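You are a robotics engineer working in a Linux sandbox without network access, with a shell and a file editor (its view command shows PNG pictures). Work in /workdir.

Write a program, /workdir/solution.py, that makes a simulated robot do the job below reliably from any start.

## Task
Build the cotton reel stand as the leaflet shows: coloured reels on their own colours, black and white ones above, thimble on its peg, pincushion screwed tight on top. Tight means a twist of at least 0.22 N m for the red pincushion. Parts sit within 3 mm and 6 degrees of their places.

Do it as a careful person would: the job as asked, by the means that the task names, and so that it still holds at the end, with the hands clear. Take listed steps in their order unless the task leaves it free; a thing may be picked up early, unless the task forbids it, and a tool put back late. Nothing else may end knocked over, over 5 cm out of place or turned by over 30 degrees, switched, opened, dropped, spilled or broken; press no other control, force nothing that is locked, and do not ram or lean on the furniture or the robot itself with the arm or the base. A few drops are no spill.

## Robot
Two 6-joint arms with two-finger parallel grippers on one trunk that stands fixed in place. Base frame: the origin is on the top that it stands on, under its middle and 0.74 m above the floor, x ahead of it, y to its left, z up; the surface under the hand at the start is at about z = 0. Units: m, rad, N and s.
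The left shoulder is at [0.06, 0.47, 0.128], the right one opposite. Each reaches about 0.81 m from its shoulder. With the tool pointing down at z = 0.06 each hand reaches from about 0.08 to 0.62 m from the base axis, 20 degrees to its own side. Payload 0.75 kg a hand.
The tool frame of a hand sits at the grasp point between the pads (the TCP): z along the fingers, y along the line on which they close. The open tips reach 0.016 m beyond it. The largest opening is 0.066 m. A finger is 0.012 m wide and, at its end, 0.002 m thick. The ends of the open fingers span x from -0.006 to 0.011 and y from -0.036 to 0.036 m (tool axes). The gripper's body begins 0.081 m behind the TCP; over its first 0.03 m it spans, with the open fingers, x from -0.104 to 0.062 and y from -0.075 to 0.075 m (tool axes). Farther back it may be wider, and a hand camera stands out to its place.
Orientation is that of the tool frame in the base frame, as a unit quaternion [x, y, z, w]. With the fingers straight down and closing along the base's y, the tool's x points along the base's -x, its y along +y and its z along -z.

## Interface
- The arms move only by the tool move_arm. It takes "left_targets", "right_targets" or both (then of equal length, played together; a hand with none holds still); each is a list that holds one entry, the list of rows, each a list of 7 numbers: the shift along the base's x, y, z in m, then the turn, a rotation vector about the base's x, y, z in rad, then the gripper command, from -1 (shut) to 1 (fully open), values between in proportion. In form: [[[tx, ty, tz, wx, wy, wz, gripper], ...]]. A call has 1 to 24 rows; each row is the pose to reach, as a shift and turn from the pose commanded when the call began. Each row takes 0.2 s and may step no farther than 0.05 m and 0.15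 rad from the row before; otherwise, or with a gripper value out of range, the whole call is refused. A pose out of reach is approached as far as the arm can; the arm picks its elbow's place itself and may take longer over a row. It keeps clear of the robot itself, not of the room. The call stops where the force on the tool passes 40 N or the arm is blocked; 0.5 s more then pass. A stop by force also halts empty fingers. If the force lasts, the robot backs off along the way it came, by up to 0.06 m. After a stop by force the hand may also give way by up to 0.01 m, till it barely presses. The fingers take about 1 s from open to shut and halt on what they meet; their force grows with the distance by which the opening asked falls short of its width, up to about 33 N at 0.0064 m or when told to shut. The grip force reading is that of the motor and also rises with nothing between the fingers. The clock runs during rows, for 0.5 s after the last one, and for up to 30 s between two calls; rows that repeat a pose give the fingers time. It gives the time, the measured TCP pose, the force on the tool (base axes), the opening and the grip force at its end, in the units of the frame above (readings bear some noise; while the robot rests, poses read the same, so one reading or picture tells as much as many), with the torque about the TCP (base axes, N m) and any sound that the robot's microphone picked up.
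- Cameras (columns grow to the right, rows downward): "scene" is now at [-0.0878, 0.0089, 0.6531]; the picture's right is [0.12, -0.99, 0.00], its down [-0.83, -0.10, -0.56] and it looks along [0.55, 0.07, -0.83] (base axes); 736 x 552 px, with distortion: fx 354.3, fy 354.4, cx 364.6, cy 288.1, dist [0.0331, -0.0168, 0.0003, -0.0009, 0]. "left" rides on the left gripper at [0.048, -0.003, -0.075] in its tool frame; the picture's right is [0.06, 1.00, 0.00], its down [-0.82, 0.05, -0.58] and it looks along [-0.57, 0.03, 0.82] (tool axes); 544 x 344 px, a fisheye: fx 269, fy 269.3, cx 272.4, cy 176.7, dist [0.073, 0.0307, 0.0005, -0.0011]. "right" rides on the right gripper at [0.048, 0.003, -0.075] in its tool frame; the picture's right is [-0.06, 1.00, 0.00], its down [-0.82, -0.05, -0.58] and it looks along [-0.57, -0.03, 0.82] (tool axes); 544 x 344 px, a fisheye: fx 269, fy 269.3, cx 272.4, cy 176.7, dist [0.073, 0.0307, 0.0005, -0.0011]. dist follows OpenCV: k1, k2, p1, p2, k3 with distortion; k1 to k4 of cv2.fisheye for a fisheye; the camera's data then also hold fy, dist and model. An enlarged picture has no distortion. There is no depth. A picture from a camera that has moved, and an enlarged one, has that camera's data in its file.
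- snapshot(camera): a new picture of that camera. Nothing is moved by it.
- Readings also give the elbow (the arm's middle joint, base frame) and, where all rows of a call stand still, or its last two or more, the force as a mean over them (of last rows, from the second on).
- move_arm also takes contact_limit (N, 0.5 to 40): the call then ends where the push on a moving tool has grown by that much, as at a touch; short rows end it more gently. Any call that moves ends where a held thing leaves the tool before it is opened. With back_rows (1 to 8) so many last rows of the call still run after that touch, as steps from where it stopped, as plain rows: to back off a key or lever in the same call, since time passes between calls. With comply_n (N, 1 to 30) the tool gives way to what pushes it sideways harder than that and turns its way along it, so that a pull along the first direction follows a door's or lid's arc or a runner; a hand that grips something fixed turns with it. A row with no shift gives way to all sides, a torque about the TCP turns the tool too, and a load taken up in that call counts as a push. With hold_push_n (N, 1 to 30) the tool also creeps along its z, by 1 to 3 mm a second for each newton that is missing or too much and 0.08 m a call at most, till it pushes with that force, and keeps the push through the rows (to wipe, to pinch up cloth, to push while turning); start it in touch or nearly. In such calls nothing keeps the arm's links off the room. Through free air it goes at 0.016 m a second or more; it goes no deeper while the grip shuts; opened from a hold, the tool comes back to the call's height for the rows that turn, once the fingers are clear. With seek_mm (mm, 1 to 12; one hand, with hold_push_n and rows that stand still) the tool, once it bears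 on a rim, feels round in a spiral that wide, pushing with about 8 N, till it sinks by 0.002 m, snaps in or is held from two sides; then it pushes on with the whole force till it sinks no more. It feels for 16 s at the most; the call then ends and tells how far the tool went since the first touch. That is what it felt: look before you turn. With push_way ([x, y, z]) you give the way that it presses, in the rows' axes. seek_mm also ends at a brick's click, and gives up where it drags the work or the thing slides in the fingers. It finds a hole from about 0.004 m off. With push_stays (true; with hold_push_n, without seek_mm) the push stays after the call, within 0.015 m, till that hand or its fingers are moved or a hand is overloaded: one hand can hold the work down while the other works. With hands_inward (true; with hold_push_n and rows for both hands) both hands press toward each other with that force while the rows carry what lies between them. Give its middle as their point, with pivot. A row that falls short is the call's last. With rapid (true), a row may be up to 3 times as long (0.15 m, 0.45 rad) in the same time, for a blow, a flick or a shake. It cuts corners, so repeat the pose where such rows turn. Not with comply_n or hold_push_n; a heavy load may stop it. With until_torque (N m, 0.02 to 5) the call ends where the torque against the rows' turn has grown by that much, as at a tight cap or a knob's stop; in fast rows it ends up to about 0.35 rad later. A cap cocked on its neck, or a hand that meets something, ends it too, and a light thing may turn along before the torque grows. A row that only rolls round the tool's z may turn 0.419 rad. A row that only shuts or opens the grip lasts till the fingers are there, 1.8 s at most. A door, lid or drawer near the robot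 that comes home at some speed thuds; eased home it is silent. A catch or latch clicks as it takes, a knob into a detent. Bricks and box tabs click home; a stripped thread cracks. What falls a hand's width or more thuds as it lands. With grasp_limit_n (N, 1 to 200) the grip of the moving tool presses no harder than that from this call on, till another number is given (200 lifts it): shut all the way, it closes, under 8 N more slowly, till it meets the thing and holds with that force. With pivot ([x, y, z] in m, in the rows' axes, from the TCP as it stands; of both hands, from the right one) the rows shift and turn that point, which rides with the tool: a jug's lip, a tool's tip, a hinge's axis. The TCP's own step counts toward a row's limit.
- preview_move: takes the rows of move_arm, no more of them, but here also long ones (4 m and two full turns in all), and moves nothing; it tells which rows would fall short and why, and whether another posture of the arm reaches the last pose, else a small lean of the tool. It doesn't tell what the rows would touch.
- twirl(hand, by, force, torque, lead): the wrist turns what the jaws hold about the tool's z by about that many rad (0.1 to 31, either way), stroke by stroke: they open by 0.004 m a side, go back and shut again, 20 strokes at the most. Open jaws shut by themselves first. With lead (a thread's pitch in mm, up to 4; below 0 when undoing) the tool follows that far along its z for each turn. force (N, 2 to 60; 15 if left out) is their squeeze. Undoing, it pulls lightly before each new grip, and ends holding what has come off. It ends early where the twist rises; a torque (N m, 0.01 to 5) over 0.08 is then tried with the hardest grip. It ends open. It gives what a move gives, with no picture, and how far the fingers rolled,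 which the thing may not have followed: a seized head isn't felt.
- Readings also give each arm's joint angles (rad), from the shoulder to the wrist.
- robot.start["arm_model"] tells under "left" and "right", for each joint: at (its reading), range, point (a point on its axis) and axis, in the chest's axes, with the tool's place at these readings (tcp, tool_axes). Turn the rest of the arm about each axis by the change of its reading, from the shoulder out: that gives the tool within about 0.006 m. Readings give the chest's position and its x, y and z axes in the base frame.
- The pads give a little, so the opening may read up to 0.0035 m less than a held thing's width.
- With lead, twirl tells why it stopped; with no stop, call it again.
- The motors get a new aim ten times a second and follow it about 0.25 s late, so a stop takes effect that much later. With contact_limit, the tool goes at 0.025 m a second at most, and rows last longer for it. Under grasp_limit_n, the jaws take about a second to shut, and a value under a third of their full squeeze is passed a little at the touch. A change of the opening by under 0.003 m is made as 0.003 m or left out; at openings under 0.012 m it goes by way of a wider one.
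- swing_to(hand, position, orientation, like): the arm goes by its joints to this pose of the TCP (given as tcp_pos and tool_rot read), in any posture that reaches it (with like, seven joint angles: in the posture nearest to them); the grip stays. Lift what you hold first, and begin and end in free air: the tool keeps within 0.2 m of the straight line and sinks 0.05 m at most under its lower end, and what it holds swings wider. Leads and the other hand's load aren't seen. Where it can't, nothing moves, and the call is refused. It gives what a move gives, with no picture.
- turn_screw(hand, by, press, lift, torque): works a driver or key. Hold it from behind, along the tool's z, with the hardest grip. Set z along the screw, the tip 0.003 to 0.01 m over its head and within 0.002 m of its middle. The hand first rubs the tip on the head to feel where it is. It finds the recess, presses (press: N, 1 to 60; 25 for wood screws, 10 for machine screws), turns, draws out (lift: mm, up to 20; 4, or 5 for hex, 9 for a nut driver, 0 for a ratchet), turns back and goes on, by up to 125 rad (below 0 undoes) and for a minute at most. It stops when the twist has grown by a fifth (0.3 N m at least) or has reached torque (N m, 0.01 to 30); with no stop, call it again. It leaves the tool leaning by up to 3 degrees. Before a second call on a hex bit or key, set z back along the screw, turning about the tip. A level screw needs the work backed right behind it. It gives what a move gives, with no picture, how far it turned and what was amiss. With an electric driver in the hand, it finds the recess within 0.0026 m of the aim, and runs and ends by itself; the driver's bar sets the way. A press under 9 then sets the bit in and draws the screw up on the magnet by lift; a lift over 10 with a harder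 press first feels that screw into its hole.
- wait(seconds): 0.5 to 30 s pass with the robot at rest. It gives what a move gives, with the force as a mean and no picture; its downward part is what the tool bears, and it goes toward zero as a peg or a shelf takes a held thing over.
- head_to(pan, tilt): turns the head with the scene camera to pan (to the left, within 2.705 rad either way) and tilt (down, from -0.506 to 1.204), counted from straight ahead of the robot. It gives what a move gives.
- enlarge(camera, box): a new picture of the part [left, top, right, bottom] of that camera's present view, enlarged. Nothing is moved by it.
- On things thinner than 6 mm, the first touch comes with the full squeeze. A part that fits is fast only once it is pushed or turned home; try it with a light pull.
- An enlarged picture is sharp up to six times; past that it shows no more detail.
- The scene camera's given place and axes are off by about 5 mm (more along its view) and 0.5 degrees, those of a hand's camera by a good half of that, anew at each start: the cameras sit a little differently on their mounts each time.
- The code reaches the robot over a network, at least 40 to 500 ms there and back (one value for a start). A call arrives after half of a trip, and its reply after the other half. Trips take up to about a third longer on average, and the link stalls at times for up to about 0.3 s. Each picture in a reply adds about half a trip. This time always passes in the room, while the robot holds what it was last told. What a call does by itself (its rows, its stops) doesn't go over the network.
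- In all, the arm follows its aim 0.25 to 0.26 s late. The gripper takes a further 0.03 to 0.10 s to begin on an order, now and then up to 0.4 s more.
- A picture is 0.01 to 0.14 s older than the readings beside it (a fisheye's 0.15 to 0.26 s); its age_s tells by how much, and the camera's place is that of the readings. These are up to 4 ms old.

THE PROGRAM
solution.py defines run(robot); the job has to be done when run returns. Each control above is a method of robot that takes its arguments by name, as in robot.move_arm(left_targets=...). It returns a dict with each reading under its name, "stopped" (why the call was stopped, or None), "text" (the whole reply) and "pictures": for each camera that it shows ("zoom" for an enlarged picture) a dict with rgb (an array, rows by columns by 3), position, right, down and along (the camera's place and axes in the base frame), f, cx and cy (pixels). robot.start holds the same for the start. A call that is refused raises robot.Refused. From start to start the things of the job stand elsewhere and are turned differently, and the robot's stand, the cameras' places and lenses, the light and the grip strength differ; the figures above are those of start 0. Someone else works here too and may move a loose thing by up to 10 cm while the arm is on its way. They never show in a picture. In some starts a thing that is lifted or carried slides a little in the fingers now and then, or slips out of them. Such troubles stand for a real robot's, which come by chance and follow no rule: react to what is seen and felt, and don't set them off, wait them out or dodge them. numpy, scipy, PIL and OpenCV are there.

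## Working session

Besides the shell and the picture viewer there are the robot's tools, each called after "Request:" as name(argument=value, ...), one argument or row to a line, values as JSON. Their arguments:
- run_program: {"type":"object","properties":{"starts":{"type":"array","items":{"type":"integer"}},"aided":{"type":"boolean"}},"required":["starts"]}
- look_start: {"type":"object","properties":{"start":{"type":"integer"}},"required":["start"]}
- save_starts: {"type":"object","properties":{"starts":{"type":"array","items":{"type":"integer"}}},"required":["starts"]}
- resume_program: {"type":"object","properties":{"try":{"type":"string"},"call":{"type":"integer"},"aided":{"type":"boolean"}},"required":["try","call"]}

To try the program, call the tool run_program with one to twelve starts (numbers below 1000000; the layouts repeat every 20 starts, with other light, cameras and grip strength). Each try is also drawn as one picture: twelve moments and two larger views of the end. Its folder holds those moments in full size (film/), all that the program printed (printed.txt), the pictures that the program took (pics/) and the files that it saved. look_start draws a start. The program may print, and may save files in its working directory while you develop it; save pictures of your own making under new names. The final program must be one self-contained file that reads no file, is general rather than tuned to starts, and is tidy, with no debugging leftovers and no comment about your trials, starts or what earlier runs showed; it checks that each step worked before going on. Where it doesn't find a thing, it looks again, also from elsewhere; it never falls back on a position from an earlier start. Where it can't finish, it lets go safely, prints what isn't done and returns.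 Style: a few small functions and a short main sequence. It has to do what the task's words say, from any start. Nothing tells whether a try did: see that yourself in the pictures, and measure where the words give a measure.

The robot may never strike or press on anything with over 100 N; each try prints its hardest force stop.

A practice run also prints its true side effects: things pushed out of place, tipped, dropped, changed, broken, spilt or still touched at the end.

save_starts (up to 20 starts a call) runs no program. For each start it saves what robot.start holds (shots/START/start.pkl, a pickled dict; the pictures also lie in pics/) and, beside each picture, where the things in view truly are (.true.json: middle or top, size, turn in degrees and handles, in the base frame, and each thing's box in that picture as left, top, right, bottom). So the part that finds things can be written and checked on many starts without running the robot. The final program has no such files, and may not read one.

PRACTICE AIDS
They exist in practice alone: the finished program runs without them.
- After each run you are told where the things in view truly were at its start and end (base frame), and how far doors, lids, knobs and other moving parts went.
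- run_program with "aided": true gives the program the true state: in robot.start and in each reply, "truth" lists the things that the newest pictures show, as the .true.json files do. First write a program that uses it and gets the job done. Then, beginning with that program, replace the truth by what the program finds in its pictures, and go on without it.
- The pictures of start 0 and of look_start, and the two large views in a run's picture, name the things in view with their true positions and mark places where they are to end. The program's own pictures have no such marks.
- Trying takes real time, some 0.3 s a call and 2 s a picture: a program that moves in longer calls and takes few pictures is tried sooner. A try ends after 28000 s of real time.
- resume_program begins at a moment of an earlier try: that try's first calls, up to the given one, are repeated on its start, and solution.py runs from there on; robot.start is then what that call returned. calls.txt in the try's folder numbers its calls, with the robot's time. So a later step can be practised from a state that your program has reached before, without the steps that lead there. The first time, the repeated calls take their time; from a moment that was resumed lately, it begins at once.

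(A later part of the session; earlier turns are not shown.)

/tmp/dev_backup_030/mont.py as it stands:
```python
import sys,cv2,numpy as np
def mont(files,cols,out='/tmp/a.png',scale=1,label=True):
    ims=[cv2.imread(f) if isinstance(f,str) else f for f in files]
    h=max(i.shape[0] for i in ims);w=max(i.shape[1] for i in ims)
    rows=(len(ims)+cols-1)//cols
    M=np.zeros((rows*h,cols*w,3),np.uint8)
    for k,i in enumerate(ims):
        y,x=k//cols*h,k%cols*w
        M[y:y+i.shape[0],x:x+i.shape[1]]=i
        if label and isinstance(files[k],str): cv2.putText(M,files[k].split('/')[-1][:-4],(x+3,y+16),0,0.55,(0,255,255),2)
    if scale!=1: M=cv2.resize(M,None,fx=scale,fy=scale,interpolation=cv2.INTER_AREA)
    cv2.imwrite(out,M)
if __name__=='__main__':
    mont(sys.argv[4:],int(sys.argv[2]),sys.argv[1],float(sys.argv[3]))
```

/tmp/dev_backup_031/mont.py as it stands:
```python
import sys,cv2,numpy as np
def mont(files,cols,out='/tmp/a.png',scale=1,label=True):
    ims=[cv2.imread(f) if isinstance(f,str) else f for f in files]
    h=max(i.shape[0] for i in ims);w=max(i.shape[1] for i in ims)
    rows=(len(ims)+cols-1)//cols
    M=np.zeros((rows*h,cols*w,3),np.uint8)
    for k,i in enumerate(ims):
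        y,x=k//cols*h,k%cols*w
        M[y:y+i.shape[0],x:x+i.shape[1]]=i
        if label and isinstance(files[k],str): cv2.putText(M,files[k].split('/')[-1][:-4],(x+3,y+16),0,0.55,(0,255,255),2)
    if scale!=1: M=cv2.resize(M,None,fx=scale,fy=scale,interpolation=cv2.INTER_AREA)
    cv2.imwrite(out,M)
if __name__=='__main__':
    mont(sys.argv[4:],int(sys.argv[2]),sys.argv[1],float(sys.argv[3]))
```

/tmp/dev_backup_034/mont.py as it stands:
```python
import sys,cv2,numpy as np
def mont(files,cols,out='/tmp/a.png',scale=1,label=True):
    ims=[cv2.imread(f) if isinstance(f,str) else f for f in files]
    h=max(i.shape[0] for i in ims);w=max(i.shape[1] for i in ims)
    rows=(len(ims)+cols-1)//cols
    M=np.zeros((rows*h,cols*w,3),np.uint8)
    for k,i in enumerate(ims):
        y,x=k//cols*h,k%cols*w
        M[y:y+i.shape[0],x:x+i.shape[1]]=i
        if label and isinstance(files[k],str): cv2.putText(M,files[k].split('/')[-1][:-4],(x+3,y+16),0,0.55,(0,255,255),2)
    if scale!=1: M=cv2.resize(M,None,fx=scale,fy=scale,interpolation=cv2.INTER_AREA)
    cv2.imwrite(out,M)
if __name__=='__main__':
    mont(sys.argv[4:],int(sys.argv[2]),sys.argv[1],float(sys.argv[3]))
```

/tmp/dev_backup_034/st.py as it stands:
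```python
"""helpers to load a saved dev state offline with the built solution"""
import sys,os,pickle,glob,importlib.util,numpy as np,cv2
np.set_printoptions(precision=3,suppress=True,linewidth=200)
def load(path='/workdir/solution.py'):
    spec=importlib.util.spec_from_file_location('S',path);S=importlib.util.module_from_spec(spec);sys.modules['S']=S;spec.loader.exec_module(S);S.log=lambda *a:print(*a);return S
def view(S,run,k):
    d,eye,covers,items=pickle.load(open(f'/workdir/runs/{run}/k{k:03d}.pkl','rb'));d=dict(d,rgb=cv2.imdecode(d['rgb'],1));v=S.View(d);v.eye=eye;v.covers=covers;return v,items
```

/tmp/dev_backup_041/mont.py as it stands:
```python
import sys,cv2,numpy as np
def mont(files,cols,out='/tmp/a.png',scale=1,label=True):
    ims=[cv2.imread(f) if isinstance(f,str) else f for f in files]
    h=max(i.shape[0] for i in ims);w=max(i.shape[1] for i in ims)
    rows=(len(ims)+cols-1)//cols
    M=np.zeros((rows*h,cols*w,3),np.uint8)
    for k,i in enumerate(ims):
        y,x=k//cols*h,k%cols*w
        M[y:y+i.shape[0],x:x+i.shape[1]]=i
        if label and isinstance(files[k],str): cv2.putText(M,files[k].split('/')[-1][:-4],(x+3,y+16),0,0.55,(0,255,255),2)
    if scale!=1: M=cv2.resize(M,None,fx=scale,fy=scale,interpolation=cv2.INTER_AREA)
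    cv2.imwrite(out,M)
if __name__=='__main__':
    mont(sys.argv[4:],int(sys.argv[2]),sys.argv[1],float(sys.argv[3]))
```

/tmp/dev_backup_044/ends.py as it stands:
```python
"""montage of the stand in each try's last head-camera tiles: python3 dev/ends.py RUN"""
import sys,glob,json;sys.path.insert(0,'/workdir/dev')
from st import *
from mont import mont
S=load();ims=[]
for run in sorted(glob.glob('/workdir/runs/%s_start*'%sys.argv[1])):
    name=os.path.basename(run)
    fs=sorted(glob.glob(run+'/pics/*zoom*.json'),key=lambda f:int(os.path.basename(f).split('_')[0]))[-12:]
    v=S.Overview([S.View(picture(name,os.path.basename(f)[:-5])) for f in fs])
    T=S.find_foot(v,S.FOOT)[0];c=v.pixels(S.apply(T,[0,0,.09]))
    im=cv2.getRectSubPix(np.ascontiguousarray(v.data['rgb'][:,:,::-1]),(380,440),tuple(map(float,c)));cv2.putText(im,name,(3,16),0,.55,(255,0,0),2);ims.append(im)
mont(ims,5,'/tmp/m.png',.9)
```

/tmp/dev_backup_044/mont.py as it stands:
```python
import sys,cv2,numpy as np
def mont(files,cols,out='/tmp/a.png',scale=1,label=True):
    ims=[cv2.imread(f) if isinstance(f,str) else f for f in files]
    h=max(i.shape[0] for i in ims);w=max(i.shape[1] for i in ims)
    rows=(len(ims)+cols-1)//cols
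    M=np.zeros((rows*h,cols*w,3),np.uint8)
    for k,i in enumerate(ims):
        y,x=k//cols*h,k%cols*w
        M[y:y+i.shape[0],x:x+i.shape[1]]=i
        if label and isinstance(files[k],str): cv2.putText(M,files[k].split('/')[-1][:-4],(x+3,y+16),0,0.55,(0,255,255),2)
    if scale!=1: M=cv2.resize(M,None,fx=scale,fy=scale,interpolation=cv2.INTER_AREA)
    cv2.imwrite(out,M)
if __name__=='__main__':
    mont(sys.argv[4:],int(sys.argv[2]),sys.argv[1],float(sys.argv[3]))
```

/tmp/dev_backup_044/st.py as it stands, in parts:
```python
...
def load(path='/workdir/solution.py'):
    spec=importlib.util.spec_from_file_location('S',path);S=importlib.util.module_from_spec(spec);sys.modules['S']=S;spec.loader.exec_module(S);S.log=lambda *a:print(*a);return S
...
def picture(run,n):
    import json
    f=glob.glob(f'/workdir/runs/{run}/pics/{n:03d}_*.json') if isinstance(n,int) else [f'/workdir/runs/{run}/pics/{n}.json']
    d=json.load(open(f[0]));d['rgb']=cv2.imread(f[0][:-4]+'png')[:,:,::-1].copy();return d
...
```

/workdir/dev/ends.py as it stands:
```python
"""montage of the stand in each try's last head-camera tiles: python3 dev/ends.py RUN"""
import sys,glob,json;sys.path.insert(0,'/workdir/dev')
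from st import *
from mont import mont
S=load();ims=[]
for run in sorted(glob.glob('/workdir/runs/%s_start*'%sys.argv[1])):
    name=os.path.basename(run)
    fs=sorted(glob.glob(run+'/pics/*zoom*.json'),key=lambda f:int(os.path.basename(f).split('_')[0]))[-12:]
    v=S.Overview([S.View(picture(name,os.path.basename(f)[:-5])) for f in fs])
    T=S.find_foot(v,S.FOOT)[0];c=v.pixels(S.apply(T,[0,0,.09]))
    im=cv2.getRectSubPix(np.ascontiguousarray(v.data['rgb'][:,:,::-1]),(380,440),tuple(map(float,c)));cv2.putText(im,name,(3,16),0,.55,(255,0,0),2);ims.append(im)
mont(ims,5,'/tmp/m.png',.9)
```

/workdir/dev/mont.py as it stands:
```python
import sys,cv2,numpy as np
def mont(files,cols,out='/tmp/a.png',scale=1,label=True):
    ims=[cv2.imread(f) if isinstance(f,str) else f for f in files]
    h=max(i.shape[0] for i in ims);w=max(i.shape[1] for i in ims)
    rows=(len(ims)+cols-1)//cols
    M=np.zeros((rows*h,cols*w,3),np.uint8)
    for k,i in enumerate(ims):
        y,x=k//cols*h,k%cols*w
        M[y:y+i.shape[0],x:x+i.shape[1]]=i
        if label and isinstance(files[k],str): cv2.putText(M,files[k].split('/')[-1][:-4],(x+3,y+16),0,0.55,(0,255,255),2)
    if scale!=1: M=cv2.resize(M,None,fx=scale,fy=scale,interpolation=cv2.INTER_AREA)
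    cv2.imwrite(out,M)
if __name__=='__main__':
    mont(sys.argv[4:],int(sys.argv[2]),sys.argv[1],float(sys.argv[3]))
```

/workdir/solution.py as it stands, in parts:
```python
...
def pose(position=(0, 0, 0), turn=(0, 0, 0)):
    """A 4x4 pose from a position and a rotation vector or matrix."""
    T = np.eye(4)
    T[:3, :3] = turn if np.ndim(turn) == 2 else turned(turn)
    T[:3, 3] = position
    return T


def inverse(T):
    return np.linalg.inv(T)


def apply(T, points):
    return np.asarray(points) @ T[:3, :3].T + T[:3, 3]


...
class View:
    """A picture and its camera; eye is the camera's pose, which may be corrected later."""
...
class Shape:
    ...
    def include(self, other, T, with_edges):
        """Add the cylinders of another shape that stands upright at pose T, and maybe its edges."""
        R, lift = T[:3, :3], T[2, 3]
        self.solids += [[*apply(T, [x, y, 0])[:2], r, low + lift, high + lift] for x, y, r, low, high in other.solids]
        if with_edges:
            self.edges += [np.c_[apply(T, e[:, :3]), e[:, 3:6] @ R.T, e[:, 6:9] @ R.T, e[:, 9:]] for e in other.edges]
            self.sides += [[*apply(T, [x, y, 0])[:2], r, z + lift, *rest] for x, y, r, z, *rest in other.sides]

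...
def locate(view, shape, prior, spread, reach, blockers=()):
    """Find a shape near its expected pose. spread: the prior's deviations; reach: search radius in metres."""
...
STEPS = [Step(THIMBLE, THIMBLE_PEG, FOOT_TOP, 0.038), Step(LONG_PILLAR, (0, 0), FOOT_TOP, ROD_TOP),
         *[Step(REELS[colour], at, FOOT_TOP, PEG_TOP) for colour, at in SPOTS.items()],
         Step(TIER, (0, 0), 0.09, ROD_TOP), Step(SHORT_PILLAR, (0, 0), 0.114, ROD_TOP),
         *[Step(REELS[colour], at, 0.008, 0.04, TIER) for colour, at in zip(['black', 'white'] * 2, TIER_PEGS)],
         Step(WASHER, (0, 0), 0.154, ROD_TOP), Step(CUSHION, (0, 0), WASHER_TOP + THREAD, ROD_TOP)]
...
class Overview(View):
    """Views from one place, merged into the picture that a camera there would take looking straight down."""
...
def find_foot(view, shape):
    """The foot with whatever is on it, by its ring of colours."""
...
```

Request:
run_program(
  starts=[110,111,112,113,114,115,116,117,118,119],
)

```text
start 110: the program ran to its end; ended at 999 s after 600 calls; force stops 0; side effects: none; picture: runs/045_start110/film.png
truly, at the start (base frame, m): reel stand foot middle [0.306, -0.1, 0.087], turned -90.0 degrees; red cotton reel middle [0.292, 0.071, 0.021], turned -29.0 degrees; orange cotton reel middle [0.394, -0.531, 0.021], turned 97.0 degrees; yellow cotton reel middle [0.087, 0.095, 0.021], turned 31.0 degrees; green cotton reel middle [0.44, 0.042, 0.021], turned -71.0 degrees; teal cotton reel middle [0.336, -0.307, 0.021], turned -122.0 degrees; blue cotton reel middle [0.469, -0.048, 0.021], turned 176.0 degrees; purple cotton reel middle [0.294, 0.16, 0.021], turned -78.0 degrees; pink cotton reel middle [0.556, 0.17, 0.021], turned 117.0 degrees; white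 cotton reel middle [0.452, -0.338, 0.021], turned -116.0 degrees; black cotton reel middle [0.296, 0.329, 0.021], turned -172.0 degrees; white cotton reel middle [0.474, 0.128, 0.021], turned -121.0 degrees; black cotton reel middle [0.513, 0.285, 0.021], turned -111.0 degrees; silver thimble middle [0.382, 0.294, 0.012], turned 160.0 degrees; long turned pillar middle [0.466, -0.222, 0.034], turned 103.0 degrees; round tier middle [0.251, -0.439, 0.02], turned 5.0 degrees
truly, at the end (base frame, m): reel stand foot middle [0.306, -0.101, 0.087], turned -91.0 degrees; red cotton reel middle [0.251, -0.099, 0.043], turned -30.0 degrees; orange cotton reel middle [0.272, -0.151, 0.043], turned 155.0 degrees; yellow cotton reel middle [0.324, -0.175, 0.043], turned -46.0 degrees; green cotton reel middle [0.377, -0.154, 0.043], turned -90.0 degrees; teal cotton reel middle [0.399, -0.103, 0.043], turned -44.0 degrees; blue cotton reel middle [0.378, -0.048, 0.043], turned 156.0 degrees; purple cotton reel middle [0.327, -0.027, 0.043], turned -96.0 degrees; pink cotton reel middle [0.274, -0.047, 0.043], turned 71.0 degrees; white cotton reel middle [0.352, -0.076, 0.121], turned -75.0 degrees; black cotton reel middle [0.301, -0.074, 0.121], turned 152.0 degrees; white cotton reel middle [0.3, -0.126, 0.121], turned -159.0 degrees; black cotton reel middle [0.35, -0.127, 0.121], turned -156.0 degrees; silver thimble middle [0.205, -0.099, 0.034], turned 117.0 degrees; long turned pillar middle [0.326, -0.101, 0.056], turned 133.0 degrees; round tier middle [0.325, -0.101, 0.11], turned 89.0 degrees
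The stand is built and the pincushion is tight.

start 111: the program ran to its end; ended at 1016 s after 568 calls; force stops 0; side effects: none; picture: runs/045_start111/film.png
truly, at the start (base frame, m): reel stand foot middle [0.296, -0.093, 0.087], turned -98.0 degrees; red cotton reel middle [0.306, 0.066, 0.021], turned 163.0 degrees; orange cotton reel middle [0.221, -0.359, 0.021], turned 99.0 degrees; yellow cotton reel middle [0.446, 0.101, 0.021], turned -120.0 degrees; green cotton reel middle [0.156, 0.129, 0.021], turned 177.0 degrees; teal cotton reel middle [0.389, -0.447, 0.021], turned 82.0 degrees; blue cotton reel middle [0.422, 0.166, 0.021], turned 22.0 degrees; purple cotton reel middle [0.476, -0.028, 0.021], turned 49.0 degrees; pink cotton reel middle [0.116, 0.214, 0.021], turned -64.0 degrees; white cotton reel middle [0.104, -0.08, 0.021], turned -76.0 degrees; black cotton reel middle [0.195, 0.06, 0.021], turned 12.0 degrees; white cotton reel middle [0.491, 0.161, 0.021], turned -126.0 degrees; black cotton reel middle [0.269, 0.188, 0.021], turned 31.0 degrees; silver thimble middle [0.46, -0.202, 0.012], turned 88.0 degrees; long turned pillar middle [0.457, -0.417, 0.034], turned 149.0 degrees; round tier middle [0.262, -0.485, 0.02], turned 87.0 degrees
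truly, at the end (base frame, m): reel stand foot middle [0.297, -0.092, 0.087], turned -98.0 degrees; red cotton reel middle [0.243, -0.085, 0.043], turned 155.0 degrees; orange cotton reel middle [0.257, -0.14, 0.043], turned 121.0 degrees; yellow cotton reel middle [0.305, -0.169, 0.043], turned -127.0 degrees; green cotton reel middle [0.361, -0.154, 0.043], turned 139.0 degrees; teal cotton reel middle [0.389, -0.106, 0.043], turned 178.0 degrees; blue cotton reel middle [0.375, -0.051, 0.043], turned -17.0 degrees; purple cotton reel middle [0.326, -0.021, 0.043], turned 41.0 degrees; pink cotton reel middle [0.271, -0.036, 0.043], turned -72.0 degrees; white cotton reel middle [0.346, -0.074, 0.121], turned 21.0 degrees; black cotton reel middle [0.339, -0.126, 0.121], turned 34.0 degrees; white cotton reel middle [0.287, -0.118, 0.121], turned -179.0 degrees; black cotton reel middle [0.294, -0.065, 0.121], turned 7.0 degrees; silver thimble middle [0.197, -0.077, 0.034], turned 126.0 degrees; long turned pillar middle [0.316, -0.096, 0.056], turned -173.0 degrees; round tier middle [0.316, -0.095, 0.11], turned 172.0 degrees
The stand is built and the pincushion is tight.

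start 112: the program ran to its end; ended at 984 s after 599 calls; force stops 0; side effects: none; picture: runs/045_start112/film.png
truly, at the start (base frame, m): reel stand foot middle [0.359, -0.05, 0.087], turned -91.0 degrees; red cotton reel middle [0.193, -0.031, 0.021], turned 106.0 degrees; orange cotton reel middle [0.217, -0.324, 0.021], turned 169.0 degrees; yellow cotton reel middle [0.128, -0.053, 0.021], turned -11.0 degrees; green cotton reel middle [0.449, 0.298, 0.021], turned -85.0 degrees; teal cotton reel middle [0.343, 0.106, 0.021], turned 51.0 degrees; blue cotton reel middle [0.519, 0.166, 0.021], turned -61.0 degrees; purple cotton reel middle [0.411, 0.085, 0.021], turned 176.0 degrees; pink cotton reel middle [0.249, 0.202, 0.021], turned -166.0 degrees; white cotton reel middle [0.502, -0.296, 0.021], turned 8.0 degrees; black cotton reel middle [0.124, 0.084, 0.021], turned 155.0 degrees; white cotton reel middle [0.333, 0.206, 0.021], turned -31.0 degrees; black cotton reel middle [0.507, 0.111, 0.021], turned 10.0 degrees; silver thimble middle [0.239, 0.132, 0.012], turned -67.0 degrees; long turned pillar middle [0.478, -0.191, 0.034], turned -129.0 degrees; round tier middle [0.37, -0.259, 0.02], turned 174.0 degrees
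truly, at the end (base frame, m): reel stand foot middle [0.359, -0.052, 0.087], turned -92.0 degrees; red cotton reel middle [0.304, -0.051, 0.043], turned 92.0 degrees; orange cotton reel middle [0.325, -0.104, 0.043], turned -163.0 degrees; yellow cotton reel middle [0.376, -0.126, 0.043], turned -41.0 degrees; green cotton reel middle [0.429, -0.106, 0.043], turned -130.0 degrees; teal cotton reel middle [0.452, -0.054, 0.043], turned 99.0 degrees; blue cotton reel middle [0.432, -0.001, 0.043], turned -92.0 degrees; purple cotton reel middle [0.38, 0.023, 0.043], turned 169.0 degrees; pink cotton reel middle [0.328, 0.003, 0.043], turned 177.0 degrees; white cotton reel middle [0.351, -0.078, 0.121], turned 39.0 degrees; black cotton reel middle [0.405, -0.08, 0.121], turned -173.0 degrees; white cotton reel middle [0.406, -0.026, 0.121], turned -95.0 degrees; black cotton reel middle [0.353, -0.025, 0.121], turned -8.0 degrees; silver thimble middle [0.259, -0.05, 0.034], turned -86.0 degrees; long turned pillar middle [0.379, -0.052, 0.056], turned -101.0 degrees; round tier middle [0.379, -0.052, 0.11], turned -92.0 degrees
Setback: the green reel was not gripped.
The stand is built and the pincushion is tight.

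start 113: the program ran to its end; ended at 1288 s after 700 calls; force stops 0; side effects: none; picture: runs/045_start113/film.png
truly, at the start (base frame, m): reel stand foot middle [0.217, -0.123, 0.087], turned 93.0 degrees; red cotton reel middle [0.25, 0.316, 0.021], turned 88.0 degrees; orange cotton reel middle [0.25, -0.305, 0.021], turned 14.0 degrees; yellow cotton reel middle [0.454, 0.176, 0.021], turned -140.0 degrees; green cotton reel middle [0.326, 0.19, 0.021], turned 141.0 degrees; teal cotton reel middle [0.143, -0.283, 0.021], turned -67.0 degrees; blue cotton reel middle [0.109, 0.187, 0.021], turned -46.0 degrees; purple cotton reel middle [0.213, 0.179, 0.021], turned 178.0 degrees; pink cotton reel middle [0.402, 0.002, 0.021], turned -163.0 degrees; white cotton reel middle [0.417, -0.276, 0.021], turned -146.0 degrees; black cotton reel middle [0.355, 0.276, 0.021], turned 82.0 degrees; white cotton reel middle [0.465, 0.1, 0.021], turned 5.0 degrees; black cotton reel middle [0.163, 0.1, 0.021], turned -111.0 degrees; silver thimble middle [0.511, 0.19, 0.012], turned -38.0 degrees; long turned pillar middle [0.511, -0.41, 0.034], turned 119.0 degrees; round tier middle [0.32, -0.443, 0.02], turned -134.0 degrees
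truly, at the end (base frame, m): reel stand foot middle [0.218, -0.123, 0.087], turned 93.0 degrees; red cotton reel middle [0.272, -0.119, 0.043], turned 46.0 degrees; orange cotton reel middle [0.249, -0.07, 0.043], turned 118.0 degrees; yellow cotton reel middle [0.195, -0.05, 0.043], turned -165.0 degrees; green cotton reel middle [0.143, -0.074, 0.043], turned 109.0 degrees; teal cotton reel middle [0.124, -0.129, 0.043], turned -65.0 degrees; blue cotton reel middle [0.148, -0.179, 0.043], turned -62.0 degrees; purple cotton reel middle [0.202, -0.199, 0.043], turned -177.0 degrees; pink cotton reel middle [0.253, -0.174, 0.043], turned -155.0 degrees; white cotton reel middle [0.173, -0.151, 0.121], turned -102.0 degrees; black cotton reel middle [0.226, -0.149, 0.121], turned -127.0 degrees; white cotton reel middle [0.223, -0.097, 0.121], turned -48.0 degrees; black cotton reel middle [0.172, -0.1, 0.121], turned -103.0 degrees; silver thimble middle [0.318, -0.117, 0.034], turned -89.0 degrees; long turned pillar middle [0.199, -0.125, 0.056], turned -74.0 degrees; round tier middle [0.198, -0.124, 0.11], turned -87.0 degrees
Setback: the right arm was stopped: stopped in row 7 (right hand): the held thing left the tool; the commanded pose is now the measured one.
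Setback: the right arm was stopped: stopped in row 6 (right hand): the held thing left the tool; the commanded pose is now the measured one.
Setback: the right arm was stopped: stopped in row 7 (right hand): the held thing left the tool; the commanded pose is now the measured one.
The stand is built and the pincushion is tight.

start 114: the program ran to its end; ended at 1161 s after 606 calls; force stops 0; side effects: none; picture: runs/045_start114/film.png
truly, at the start (base frame, m): reel stand foot middle [0.306, -0.1, 0.087], turned -90.0 degrees; red cotton reel middle [0.205, 0.053, 0.021], turned -65.0 degrees; orange cotton reel middle [0.131, -0.035, 0.021], turned -90.0 degrees; yellow cotton reel middle [0.221, 0.254, 0.021], turned -113.0 degrees; green cotton reel middle [0.435, 0.053, 0.021], turned 52.0 degrees; teal cotton reel middle [0.35, -0.261, 0.021], turned 106.0 degrees; blue cotton reel middle [0.339, 0.073, 0.021], turned -41.0 degrees; purple cotton reel middle [0.469, -0.005, 0.021], turned 12.0 degrees; pink cotton reel middle [0.432, 0.292, 0.021], turned 169.0 degrees; white cotton reel middle [0.471, -0.114, 0.021], turned 51.0 degrees; black cotton reel middle [0.247, 0.189, 0.021], turned -152.0 degrees; white cotton reel middle [0.545, 0.175, 0.021], turned 86.0 degrees; black cotton reel middle [0.255, 0.12, 0.021], turned -123.0 degrees; silver thimble middle [0.409, 0.149, 0.012], turned -90.0 degrees; long turned pillar middle [0.454, -0.317, 0.034], turned 34.0 degrees; round tier middle [0.325, -0.377, 0.02], turned -169.0 degrees
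truly, at the end (base frame, m): reel stand foot middle [0.306, -0.101, 0.087], turned -91.0 degrees; red cotton reel middle [0.251, -0.1, 0.043], turned -83.0 degrees; orange cotton reel middle [0.273, -0.154, 0.043], turned -91.0 degrees; yellow cotton reel middle [0.324, -0.175, 0.043], turned 171.0 degrees; green cotton reel middle [0.376, -0.154, 0.043], turned 43.0 degrees; teal cotton reel middle [0.4, -0.103, 0.043], turned 178.0 degrees; blue cotton reel middle [0.379, -0.049, 0.043], turned -41.0 degrees; purple cotton reel middle [0.327, -0.026, 0.043], turned 11.0 degrees; pink cotton reel middle [0.274, -0.047, 0.043], turned 124.0 degrees; white cotton reel middle [0.299, -0.126, 0.121], turned 81.0 degrees; black cotton reel middle [0.301, -0.073, 0.121], turned -154.0 degrees; white cotton reel middle [0.353, -0.075, 0.121], turned 5.0 degrees; black cotton reel middle [0.351, -0.128, 0.121], turned -81.0 degrees; silver thimble middle [0.207, -0.1, 0.034], turned -122.0 degrees; long turned pillar middle [0.326, -0.101, 0.056], turned 78.0 degrees; round tier middle [0.326, -0.101, 0.11], turned -93.0 degrees
Setback: the purple reel was not gripped.
The stand is built and the pincushion is tight.

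start 115: the program ran to its end; ended at 1073 s after 590 calls; force stops 0; side effects: none; picture: runs/045_start115/film.png
truly, at the start (base frame, m): reel stand foot middle [0.308, -0.126, 0.087], turned -84.0 degrees; red cotton reel middle [0.366, 0.154, 0.021], turned 125.0 degrees; orange cotton reel middle [0.385, -0.278, 0.021], turned -179.0 degrees; yellow cotton reel middle [0.426, 0.062, 0.021], turned -80.0 degrees; green cotton reel middle [0.424, 0.261, 0.021], turned 70.0 degrees; teal cotton reel middle [0.25, -0.513, 0.021], turned -16.0 degrees; blue cotton reel middle [0.475, -0.187, 0.021], turned -59.0 degrees; purple cotton reel middle [0.515, 0.234, 0.021], turned -165.0 degrees; pink cotton reel middle [0.307, 0.115, 0.021], turned -28.0 degrees; white cotton reel middle [0.555, -0.355, 0.021], turned -99.0 degrees; black cotton reel middle [0.091, -0.028, 0.021], turned 28.0 degrees; white cotton reel middle [0.168, 0.123, 0.021], turned -139.0 degrees; black cotton reel middle [0.145, 0.18, 0.021], turned -89.0 degrees; silver thimble middle [0.471, -0.068, 0.012], turned -52.0 degrees; long turned pillar middle [0.353, -0.393, 0.034], turned 30.0 degrees; round tier middle [0.217, -0.357, 0.02], turned 1.0 degrees
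truly, at the end (base frame, m): reel stand foot middle [0.308, -0.126, 0.087], turned -84.0 degrees; red cotton reel middle [0.255, -0.132, 0.043], turned 108.0 degrees; orange cotton reel middle [0.28, -0.182, 0.043], turned -163.0 degrees; yellow cotton reel middle [0.335, -0.198, 0.043], turned -89.0 degrees; green cotton reel middle [0.386, -0.171, 0.043], turned 48.0 degrees; teal cotton reel middle [0.4, -0.116, 0.043], turned 36.0 degrees; blue cotton reel middle [0.374, -0.066, 0.043], turned -144.0 degrees; purple cotton reel middle [0.32, -0.05, 0.043], turned 163.0 degrees; pink cotton reel middle [0.271, -0.077, 0.043], turned -35.0 degrees; white cotton reel middle [0.306, -0.152, 0.121], turned -58.0 degrees; black cotton reel middle [0.358, -0.147, 0.121], turned 19.0 degrees; white cotton reel middle [0.351, -0.094, 0.121], turned 48.0 degrees; black cotton reel middle [0.298, -0.1, 0.121], turned 171.0 degrees; silver thimble middle [0.209, -0.136, 0.034], turned -32.0 degrees; long turned pillar middle [0.328, -0.124, 0.056], turned 64.0 degrees; round tier middle [0.328, -0.124, 0.11], turned 97.0 degrees
Setback: the yellow reel was not gripped.
The stand is built and the pincushion is tight.

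start 116: the program ran to its end; ended at 1610 s after 761 calls; force stops 0; side effects: none; picture: runs/045_start116/film.png
truly, at the start (base frame, m): reel stand foot middle [0.339, -0.057, 0.087], turned -87.0 degrees; red cotton reel middle [0.535, 0.178, 0.021], turned 90.0 degrees; orange cotton reel middle [0.499, -0.404, 0.021], turned -63.0 degrees; yellow cotton reel middle [0.36, 0.23, 0.021], turned -112.0 degrees; green cotton reel middle [0.584, 0.267, 0.021], turned 51.0 degrees; teal cotton reel middle [0.37, -0.232, 0.021], turned 19.0 degrees; blue cotton reel middle [0.118, 0.001, 0.021], turned 107.0 degrees; purple cotton reel middle [0.13, 0.172, 0.021], turned 119.0 degrees; pink cotton reel middle [0.358, 0.176, 0.021], turned 97.0 degrees; white cotton reel middle [0.166, -0.154, 0.021], turned 61.0 degrees; black cotton reel middle [0.282, 0.374, 0.021], turned 164.0 degrees; white cotton reel middle [0.459, 0.158, 0.021], turned -66.0 degrees; black cotton reel middle [0.516, -0.032, 0.021], turned 102.0 degrees; silver thimble middle [0.513, -0.188, 0.012], turned -32.0 degrees; long turned pillar middle [0.515, 0.025, 0.034], turned 152.0 degrees; round tier middle [0.242, -0.33, 0.02], turned 145.0 degrees
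truly, at the end (base frame, m): reel stand foot middle [0.339, -0.057, 0.087], turned -87.0 degrees; red cotton reel middle [0.284, -0.06, 0.043], turned 47.0 degrees; orange cotton reel middle [0.31, -0.111, 0.043], turned 12.0 degrees; yellow cotton reel middle [0.362, -0.129, 0.043], turned 177.0 degrees; green cotton reel middle [0.414, -0.104, 0.043], turned -9.0 degrees; teal cotton reel middle [0.433, -0.052, 0.043], turned 98.0 degrees; blue cotton reel middle [0.407, 0.0, 0.043], turned 140.0 degrees; purple cotton reel middle [0.354, 0.019, 0.043], turned 137.0 degrees; pink cotton reel middle [0.303, -0.005, 0.043], turned 71.0 degrees; white cotton reel middle [0.334, -0.082, 0.121], turned 37.0 degrees; black cotton reel middle [0.331, -0.03, 0.121], turned 125.0 degrees; white cotton reel middle [0.383, -0.026, 0.121], turned -123.0 degrees; black cotton reel middle [0.387, -0.08, 0.121], turned 179.0 degrees; silver thimble middle [0.239, -0.062, 0.034], turned 1.0 degrees; long turned pillar middle [0.358, -0.056, 0.056], turned 140.0 degrees; round tier middle [0.359, -0.055, 0.11], turned -177.0 degrees
Setback: the washer is held askew.
Setback: the washer did not stay.
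Setback: there is no room to put the washer down.
Setback: there is no room to put the washer down.
The stand is built and the pincushion is tight.

start 117: the program ran to its end; ended at 1192 s after 593 calls; force stops 0; side effects: none; picture: runs/045_start117/film.png
truly, at the start (base frame, m): reel stand foot middle [0.304, -0.037, 0.087], turned -98.0 degrees; red cotton reel middle [0.103, 0.09, 0.021], turned -58.0 degrees; orange cotton reel middle [0.36, -0.196, 0.021], turned -176.0 degrees; yellow cotton reel middle [0.136, 0.235, 0.021], turned -116.0 degrees; green cotton reel middle [0.453, 0.139, 0.021], turned 168.0 degrees; teal cotton reel middle [0.244, -0.237, 0.021], turned 37.0 degrees; blue cotton reel middle [0.241, 0.332, 0.021], turned 50.0 degrees; purple cotton reel middle [0.518, 0.215, 0.021], turned -75.0 degrees; pink cotton reel middle [0.501, 0.279, 0.021], turned 17.0 degrees; white cotton reel middle [0.505, -0.008, 0.021], turned -10.0 degrees; black cotton reel middle [0.245, 0.201, 0.021], turned -163.0 degrees; white cotton reel middle [0.306, 0.393, 0.021], turned -81.0 degrees; black cotton reel middle [0.403, 0.343, 0.021], turned -137.0 degrees; silver thimble middle [0.513, 0.076, 0.012], turned -11.0 degrees; long turned pillar middle [0.551, -0.345, 0.034], turned -5.0 degrees; round tier middle [0.307, -0.403, 0.02], turned -123.0 degrees
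truly, at the end (base frame, m): reel stand foot middle [0.305, -0.038, 0.087], turned -99.0 degrees; red cotton reel middle [0.25, -0.029, 0.043], turned -78.0 degrees; orange cotton reel middle [0.263, -0.084, 0.043], turned -153.0 degrees; yellow cotton reel middle [0.311, -0.115, 0.043], turned -149.0 degrees; green cotton reel middle [0.366, -0.101, 0.043], turned -106.0 degrees; teal cotton reel middle [0.398, -0.054, 0.043], turned 89.0 degrees; blue cotton reel middle [0.384, 0.003, 0.043], turned 26.0 degrees; purple cotton reel middle [0.336, 0.032, 0.043], turned -94.0 degrees; pink cotton reel middle [0.281, 0.019, 0.043], turned -39.0 degrees; white cotton reel middle [0.293, -0.063, 0.121], turned -5.0 degrees; black cotton reel middle [0.346, -0.072, 0.121], turned -159.0 degrees; white cotton reel middle [0.355, -0.019, 0.121], turned 176.0 degrees; black cotton reel middle [0.302, -0.01, 0.121], turned 167.0 degrees; silver thimble middle [0.207, -0.022, 0.034], turned -35.0 degrees; long turned pillar middle [0.323, -0.041, 0.056], turned 31.0 degrees; round tier middle [0.324, -0.041, 0.11], turned -99.0 degrees
Setback: the tier was not gripped.
The stand is built and the pincushion is tight.

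start 118: the program ran to its end; ended at 1264 s after 599 calls; force stops 0; side effects: none; picture: runs/045_start118/film.png
truly, at the start (base frame, m): reel stand foot middle [0.363, -0.066, 0.087], turned 91.0 degrees; red cotton reel middle [0.311, 0.131, 0.021], turned 93.0 degrees; orange cotton reel middle [0.199, -0.124, 0.021], turned 173.0 degrees; yellow cotton reel middle [0.292, 0.076, 0.021], turned -54.0 degrees; green cotton reel middle [0.437, 0.093, 0.021], turned 34.0 degrees; teal cotton reel middle [0.222, -0.245, 0.021], turned -162.0 degrees; blue cotton reel middle [0.259, 0.163, 0.021], turned 23.0 degrees; purple cotton reel middle [0.507, 0.138, 0.021], turned -153.0 degrees; pink cotton reel middle [0.572, 0.226, 0.021], turned -104.0 degrees; white cotton reel middle [0.49, -0.384, 0.021], turned 159.0 degrees; black cotton reel middle [0.116, -0.005, 0.021], turned 177.0 degrees; white cotton reel middle [0.534, 0.035, 0.021], turned -72.0 degrees; black cotton reel middle [0.177, 0.132, 0.021], turned 118.0 degrees; silver thimble middle [0.25, 0.372, 0.012], turned 154.0 degrees; long turned pillar middle [0.092, -0.255, 0.034], turned -128.0 degrees; round tier middle [0.353, -0.275, 0.02], turned -21.0 degrees
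truly, at the end (base frame, m): reel stand foot middle [0.361, -0.066, 0.087], turned 91.0 degrees; red cotton reel middle [0.416, -0.066, 0.043], turned 109.0 degrees; orange cotton reel middle [0.392, -0.012, 0.043], turned -168.0 degrees; yellow cotton reel middle [0.34, 0.007, 0.043], turned -37.0 degrees; green cotton reel middle [0.288, -0.016, 0.043], turned 0.0 degrees; teal cotton reel middle [0.267, -0.069, 0.043], turned -154.0 degrees; blue cotton reel middle [0.29, -0.121, 0.043], turned 25.0 degrees; purple cotton reel middle [0.344, -0.142, 0.043], turned 150.0 degrees; pink cotton reel middle [0.396, -0.117, 0.043], turned -157.0 degrees; white cotton reel middle [0.316, -0.095, 0.121], turned -153.0 degrees; black cotton reel middle [0.369, -0.091, 0.121], turned -150.0 degrees; white cotton reel middle [0.367, -0.04, 0.121], turned -132.0 degrees; black cotton reel middle [0.313, -0.042, 0.121], turned 138.0 degrees; silver thimble middle [0.462, -0.064, 0.034], turned -84.0 degrees; long turned pillar middle [0.342, -0.066, 0.056], turned -144.0 degrees; round tier middle [0.342, -0.067, 0.11], turned 3.0 degrees
The stand is built and the pincushion is tight.

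start 119: the program ran to its end; ended at 974 s after 573 calls; force stops 0; side effects: none; picture: runs/045_start119/film.png
truly, at the start (base frame, m): reel stand foot middle [0.259, 0.075, 0.087], turned -88.0 degrees; red cotton reel middle [0.049, 0.138, 0.021], turned 72.0 degrees; orange cotton reel middle [0.092, -0.023, 0.021], turned -34.0 degrees; yellow cotton reel middle [0.415, 0.22, 0.021], turned -161.0 degrees; green cotton reel middle [0.414, 0.114, 0.021], turned -96.0 degrees; teal cotton reel middle [0.415, -0.227, 0.021], turned 175.0 degrees; blue cotton reel middle [0.424, -0.029, 0.021], turned -74.0 degrees; purple cotton reel middle [0.232, 0.327, 0.021], turned 157.0 degrees; pink cotton reel middle [0.251, 0.423, 0.021], turned -89.0 degrees; white cotton reel middle [0.368, -0.2, 0.021], turned 90.0 degrees; black cotton reel middle [0.077, 0.227, 0.021], turned 116.0 degrees; white cotton reel middle [0.203, 0.255, 0.021], turned 94.0 degrees; black cotton reel middle [0.311, 0.291, 0.021], turned -42.0 degrees; silver thimble middle [0.15, 0.25, 0.012], turned 87.0 degrees; long turned pillar middle [0.398, -0.33, 0.034], turned 159.0 degrees; round tier middle [0.007, -0.162, 0.02], turned 82.0 degrees
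truly, at the end (base frame, m): reel stand foot middle [0.258, 0.075, 0.087], turned -89.0 degrees; red cotton reel middle [0.203, 0.074, 0.043], turned 89.0 degrees; orange cotton reel middle [0.226, 0.021, 0.043], turned -167.0 degrees; yellow cotton reel middle [0.28, 0.0, 0.043], turned -95.0 degrees; green cotton reel middle [0.331, 0.025, 0.043], turned 160.0 degrees; teal cotton reel middle [0.351, 0.077, 0.043], turned -165.0 degrees; blue cotton reel middle [0.329, 0.128, 0.043], turned -70.0 degrees; purple cotton reel middle [0.275, 0.149, 0.043], turned 143.0 degrees; pink cotton reel middle [0.224, 0.126, 0.043], turned -147.0 degrees; white cotton reel middle [0.251, 0.05, 0.121], turned 103.0 degrees; black cotton reel middle [0.305, 0.048, 0.121], turned 24.0 degrees; white cotton reel middle [0.304, 0.101, 0.121], turned 32.0 degrees; black cotton reel middle [0.251, 0.101, 0.121], turned -57.0 degrees; silver thimble middle [0.157, 0.071, 0.034], turned 91.0 degrees; round tier middle [0.278, 0.075, 0.11], turned 89.0 degrees; short turned pillar middle [0.278, 0.074, 0.134], turned 151.0 degrees
The stand is built and the pincushion is tight.
```

```bash
cd /workdir; cmp solution.py /tmp/final_045.py && cmp solution.py runs/045_start110/solution.py && echo same; sed -i 's/(380,440)/(380,500)/' dev/ends.py; python3 dev/ends.py 045 2>&1 | tail -3
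cat > /tmp/t7.py <<'E'
import sys,glob,json;sys.path.insert(0,'/workdir/dev')
from st import *
S=load()
built=S.copy.deepcopy(S.FOOT)
for s in S.STEPS[:10]: built.include(s.kind,s.seat,True)
for run in sorted(glob.glob('/workdir/runs/04[25]_start*')):
    name=os.path.basename(run)
    fs=sorted(glob.glob(run+'/pics/*zoom*.json'),key=lambda f:int(os.path.basename(f).split('_')[0]))[-12:]
    v=S.Overview([S.View(picture(name,os.path.basename(f)[:-5])) for f in fs])
    F=S.find_foot(v,built)[0]
    T0=F@S.pose([0,0,.164]);T,sc,_=S.locate(v,S.CUSHION,T0,[.003,.003,.005,.003,.003,1e-3],.005)
    eye=S.apply(S.inverse(F),v.eye[:3,3]);p=(S.inverse(F)@T)[:3,3];d=p-eye;t=-(eye[:2]@d[:2])/(d[:2]@d[:2])
    print(name[9:],'%.1f(%.2f)'%(1e3*(eye[2]+t*d[2]),sc),end=' | ' if name[-1]!='9' else '\n')
E
python3 /tmp/t7.py 2>&1 | tail -4; for i in 110 111 112 113 114 115 116 117 118 119; do grep -ci "torque" runs/045_start$i/calls.txt; done | tr '\n' ' '; tail -3 runs/045_start110/calls.txt
```

```text
same
100 163.9(0.60) | 101 164.5(0.57) | 102 164.2(0.53) | 103 163.3(0.58) | 104 163.8(0.60) | 105 162.2(0.60) | 106 164.6(0.58) | 107 164.1(0.58) | 108 164.5(0.53) | 109 163.6(0.57)
110 163.9(0.53) | 111 164.2(0.54) | 112 162.8(0.57) | 113 164.3(0.51) | 114 163.1(0.56) | 115 162.3(0.57) | 116 163.8(0.57) | 117 163.5(0.58) | 118 163.8(0.59) | 119 163.5(0.61)
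0 0 0 0 0 0 0 0 0 0 598 999.0 s enlarge
599 999.2 s enlarge
600 999.4 s enlarge
```

View /tmp/m.png

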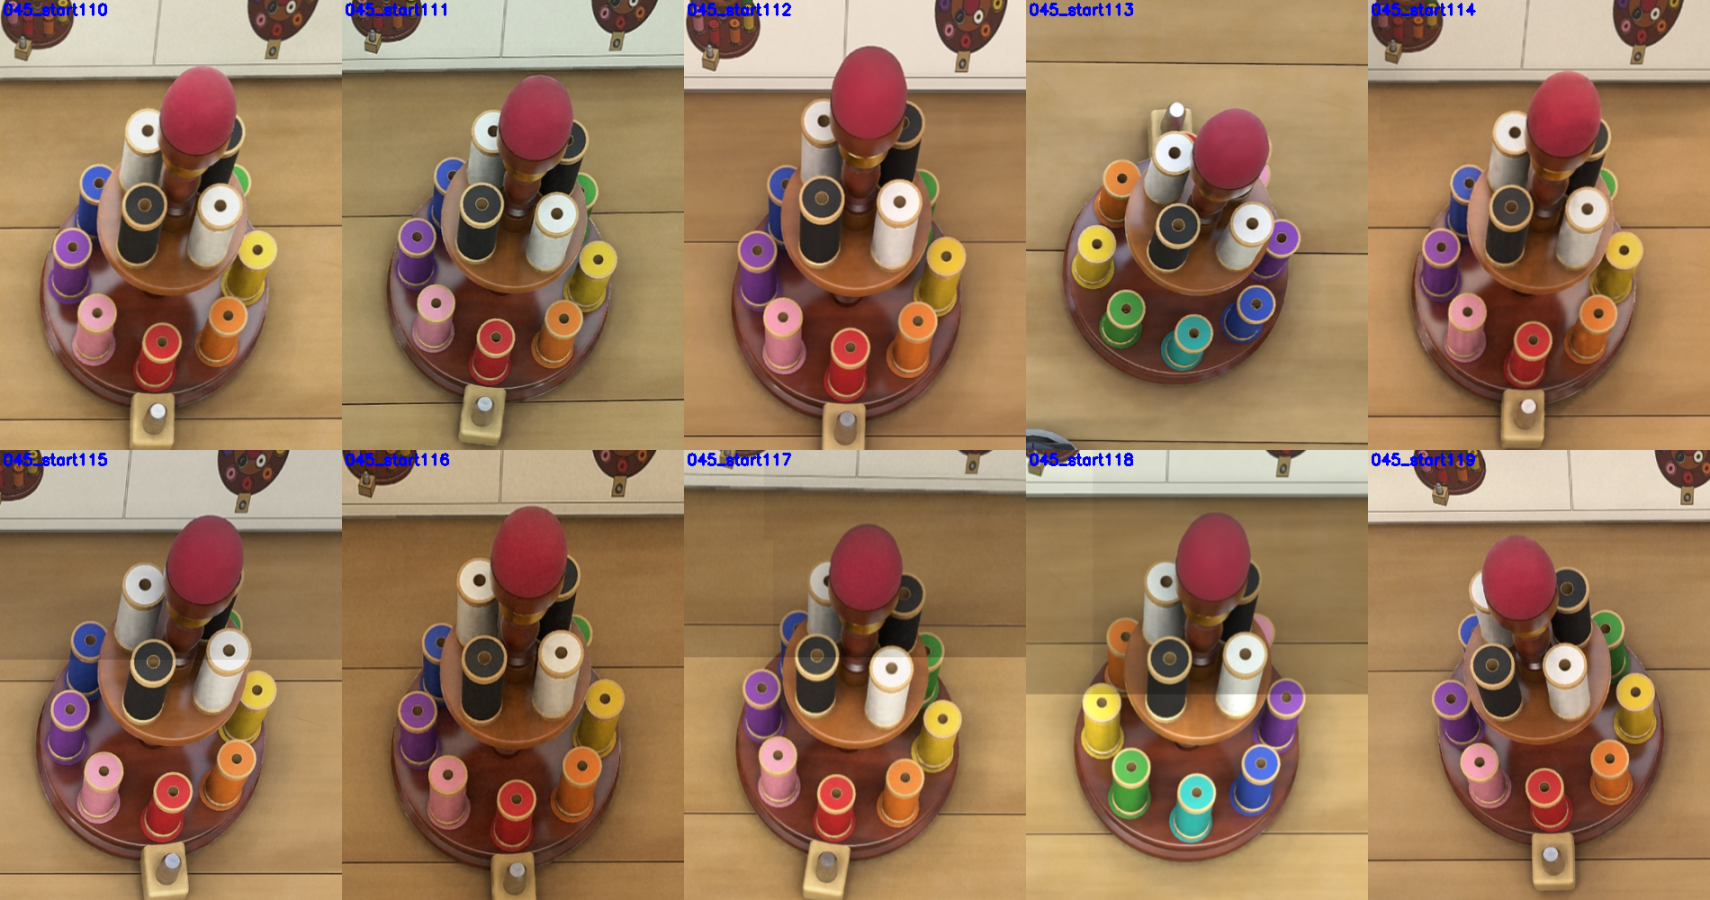

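```bash
cd /workdir; python3 - <<'E'
import sys,glob,os;sys.path.insert(0,'/workdir/dev')
from mont import mont
import cv2
fs=sorted([f for f in glob.glob('runs/045_start116/pics/*.png') if 'left' in f or 'right' in f],key=lambda f:int(os.path.basename(f).split('_')[0]))
print(len(fs),[os.path.basename(f)[:-4] for f in fs[-40:]])
mont(fs[-38:-8],6,'/tmp/m.png',.5)
E
```

```text
116 ['452_left', '455_left', '465_left', '474_left', '477_left', '480_right', '490_right', '495_right', '498_right', '504_right', '514_right', '521_right', '524_right', '534_right', '554_right', '564_right', '583_right', '608_right', '614_right', '632_left', '656_left', '662_left', '678_left', '687_left', '694_left', '699_right', '708_right', '712_right', '715_right', '717_right', '726_right', '731_right', '737_right', '739_right', '744_right', '754_right', '765_right', '775_right', '786_right', '795_right']
```

View /tmp/m.png

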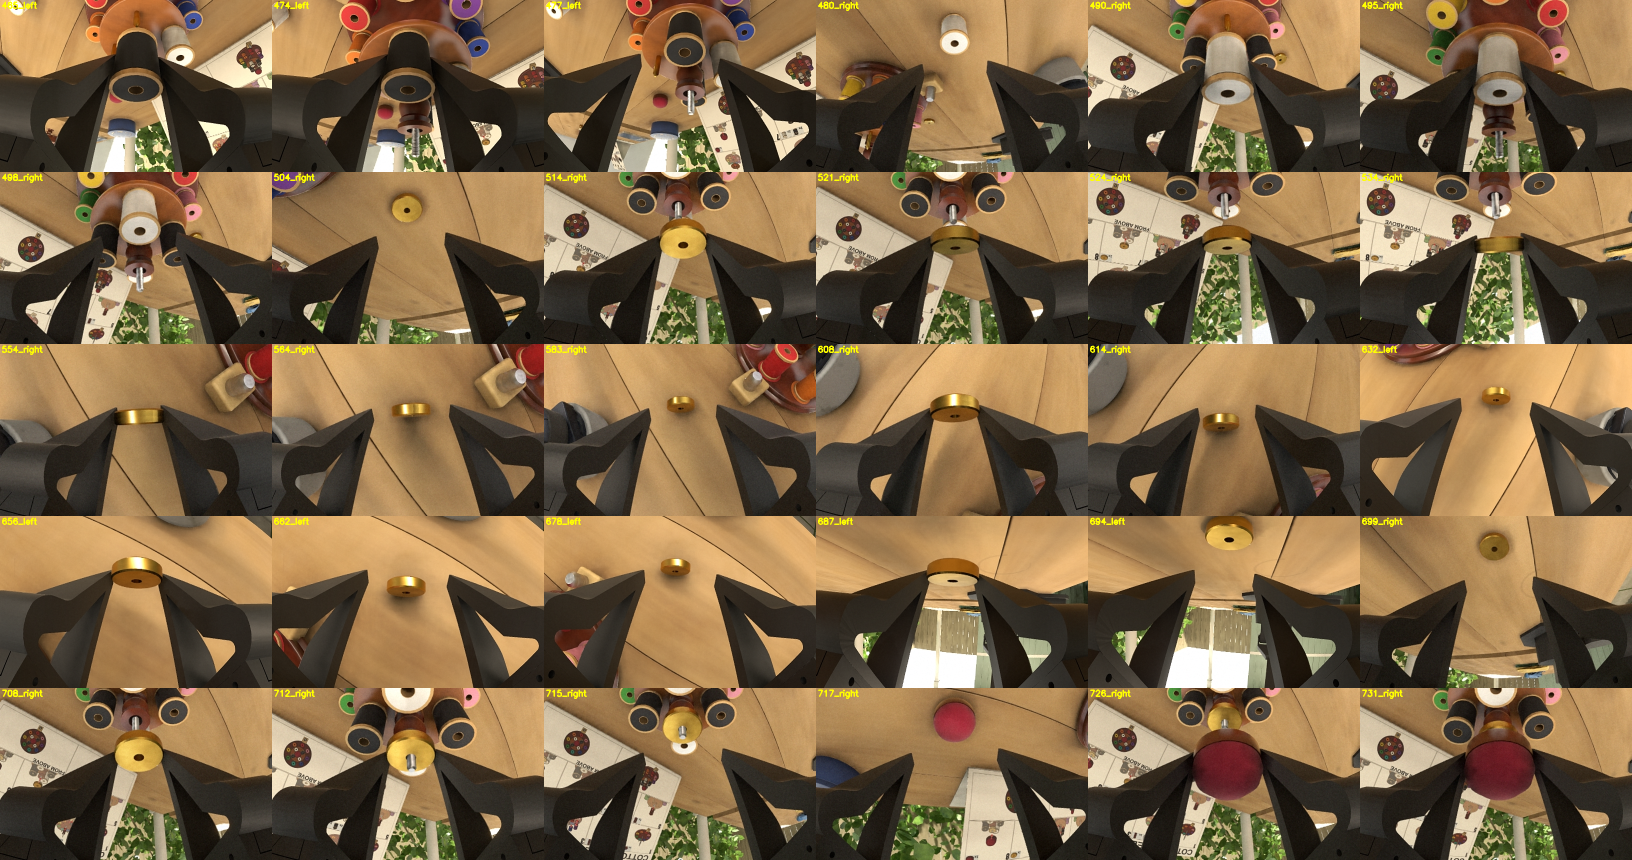

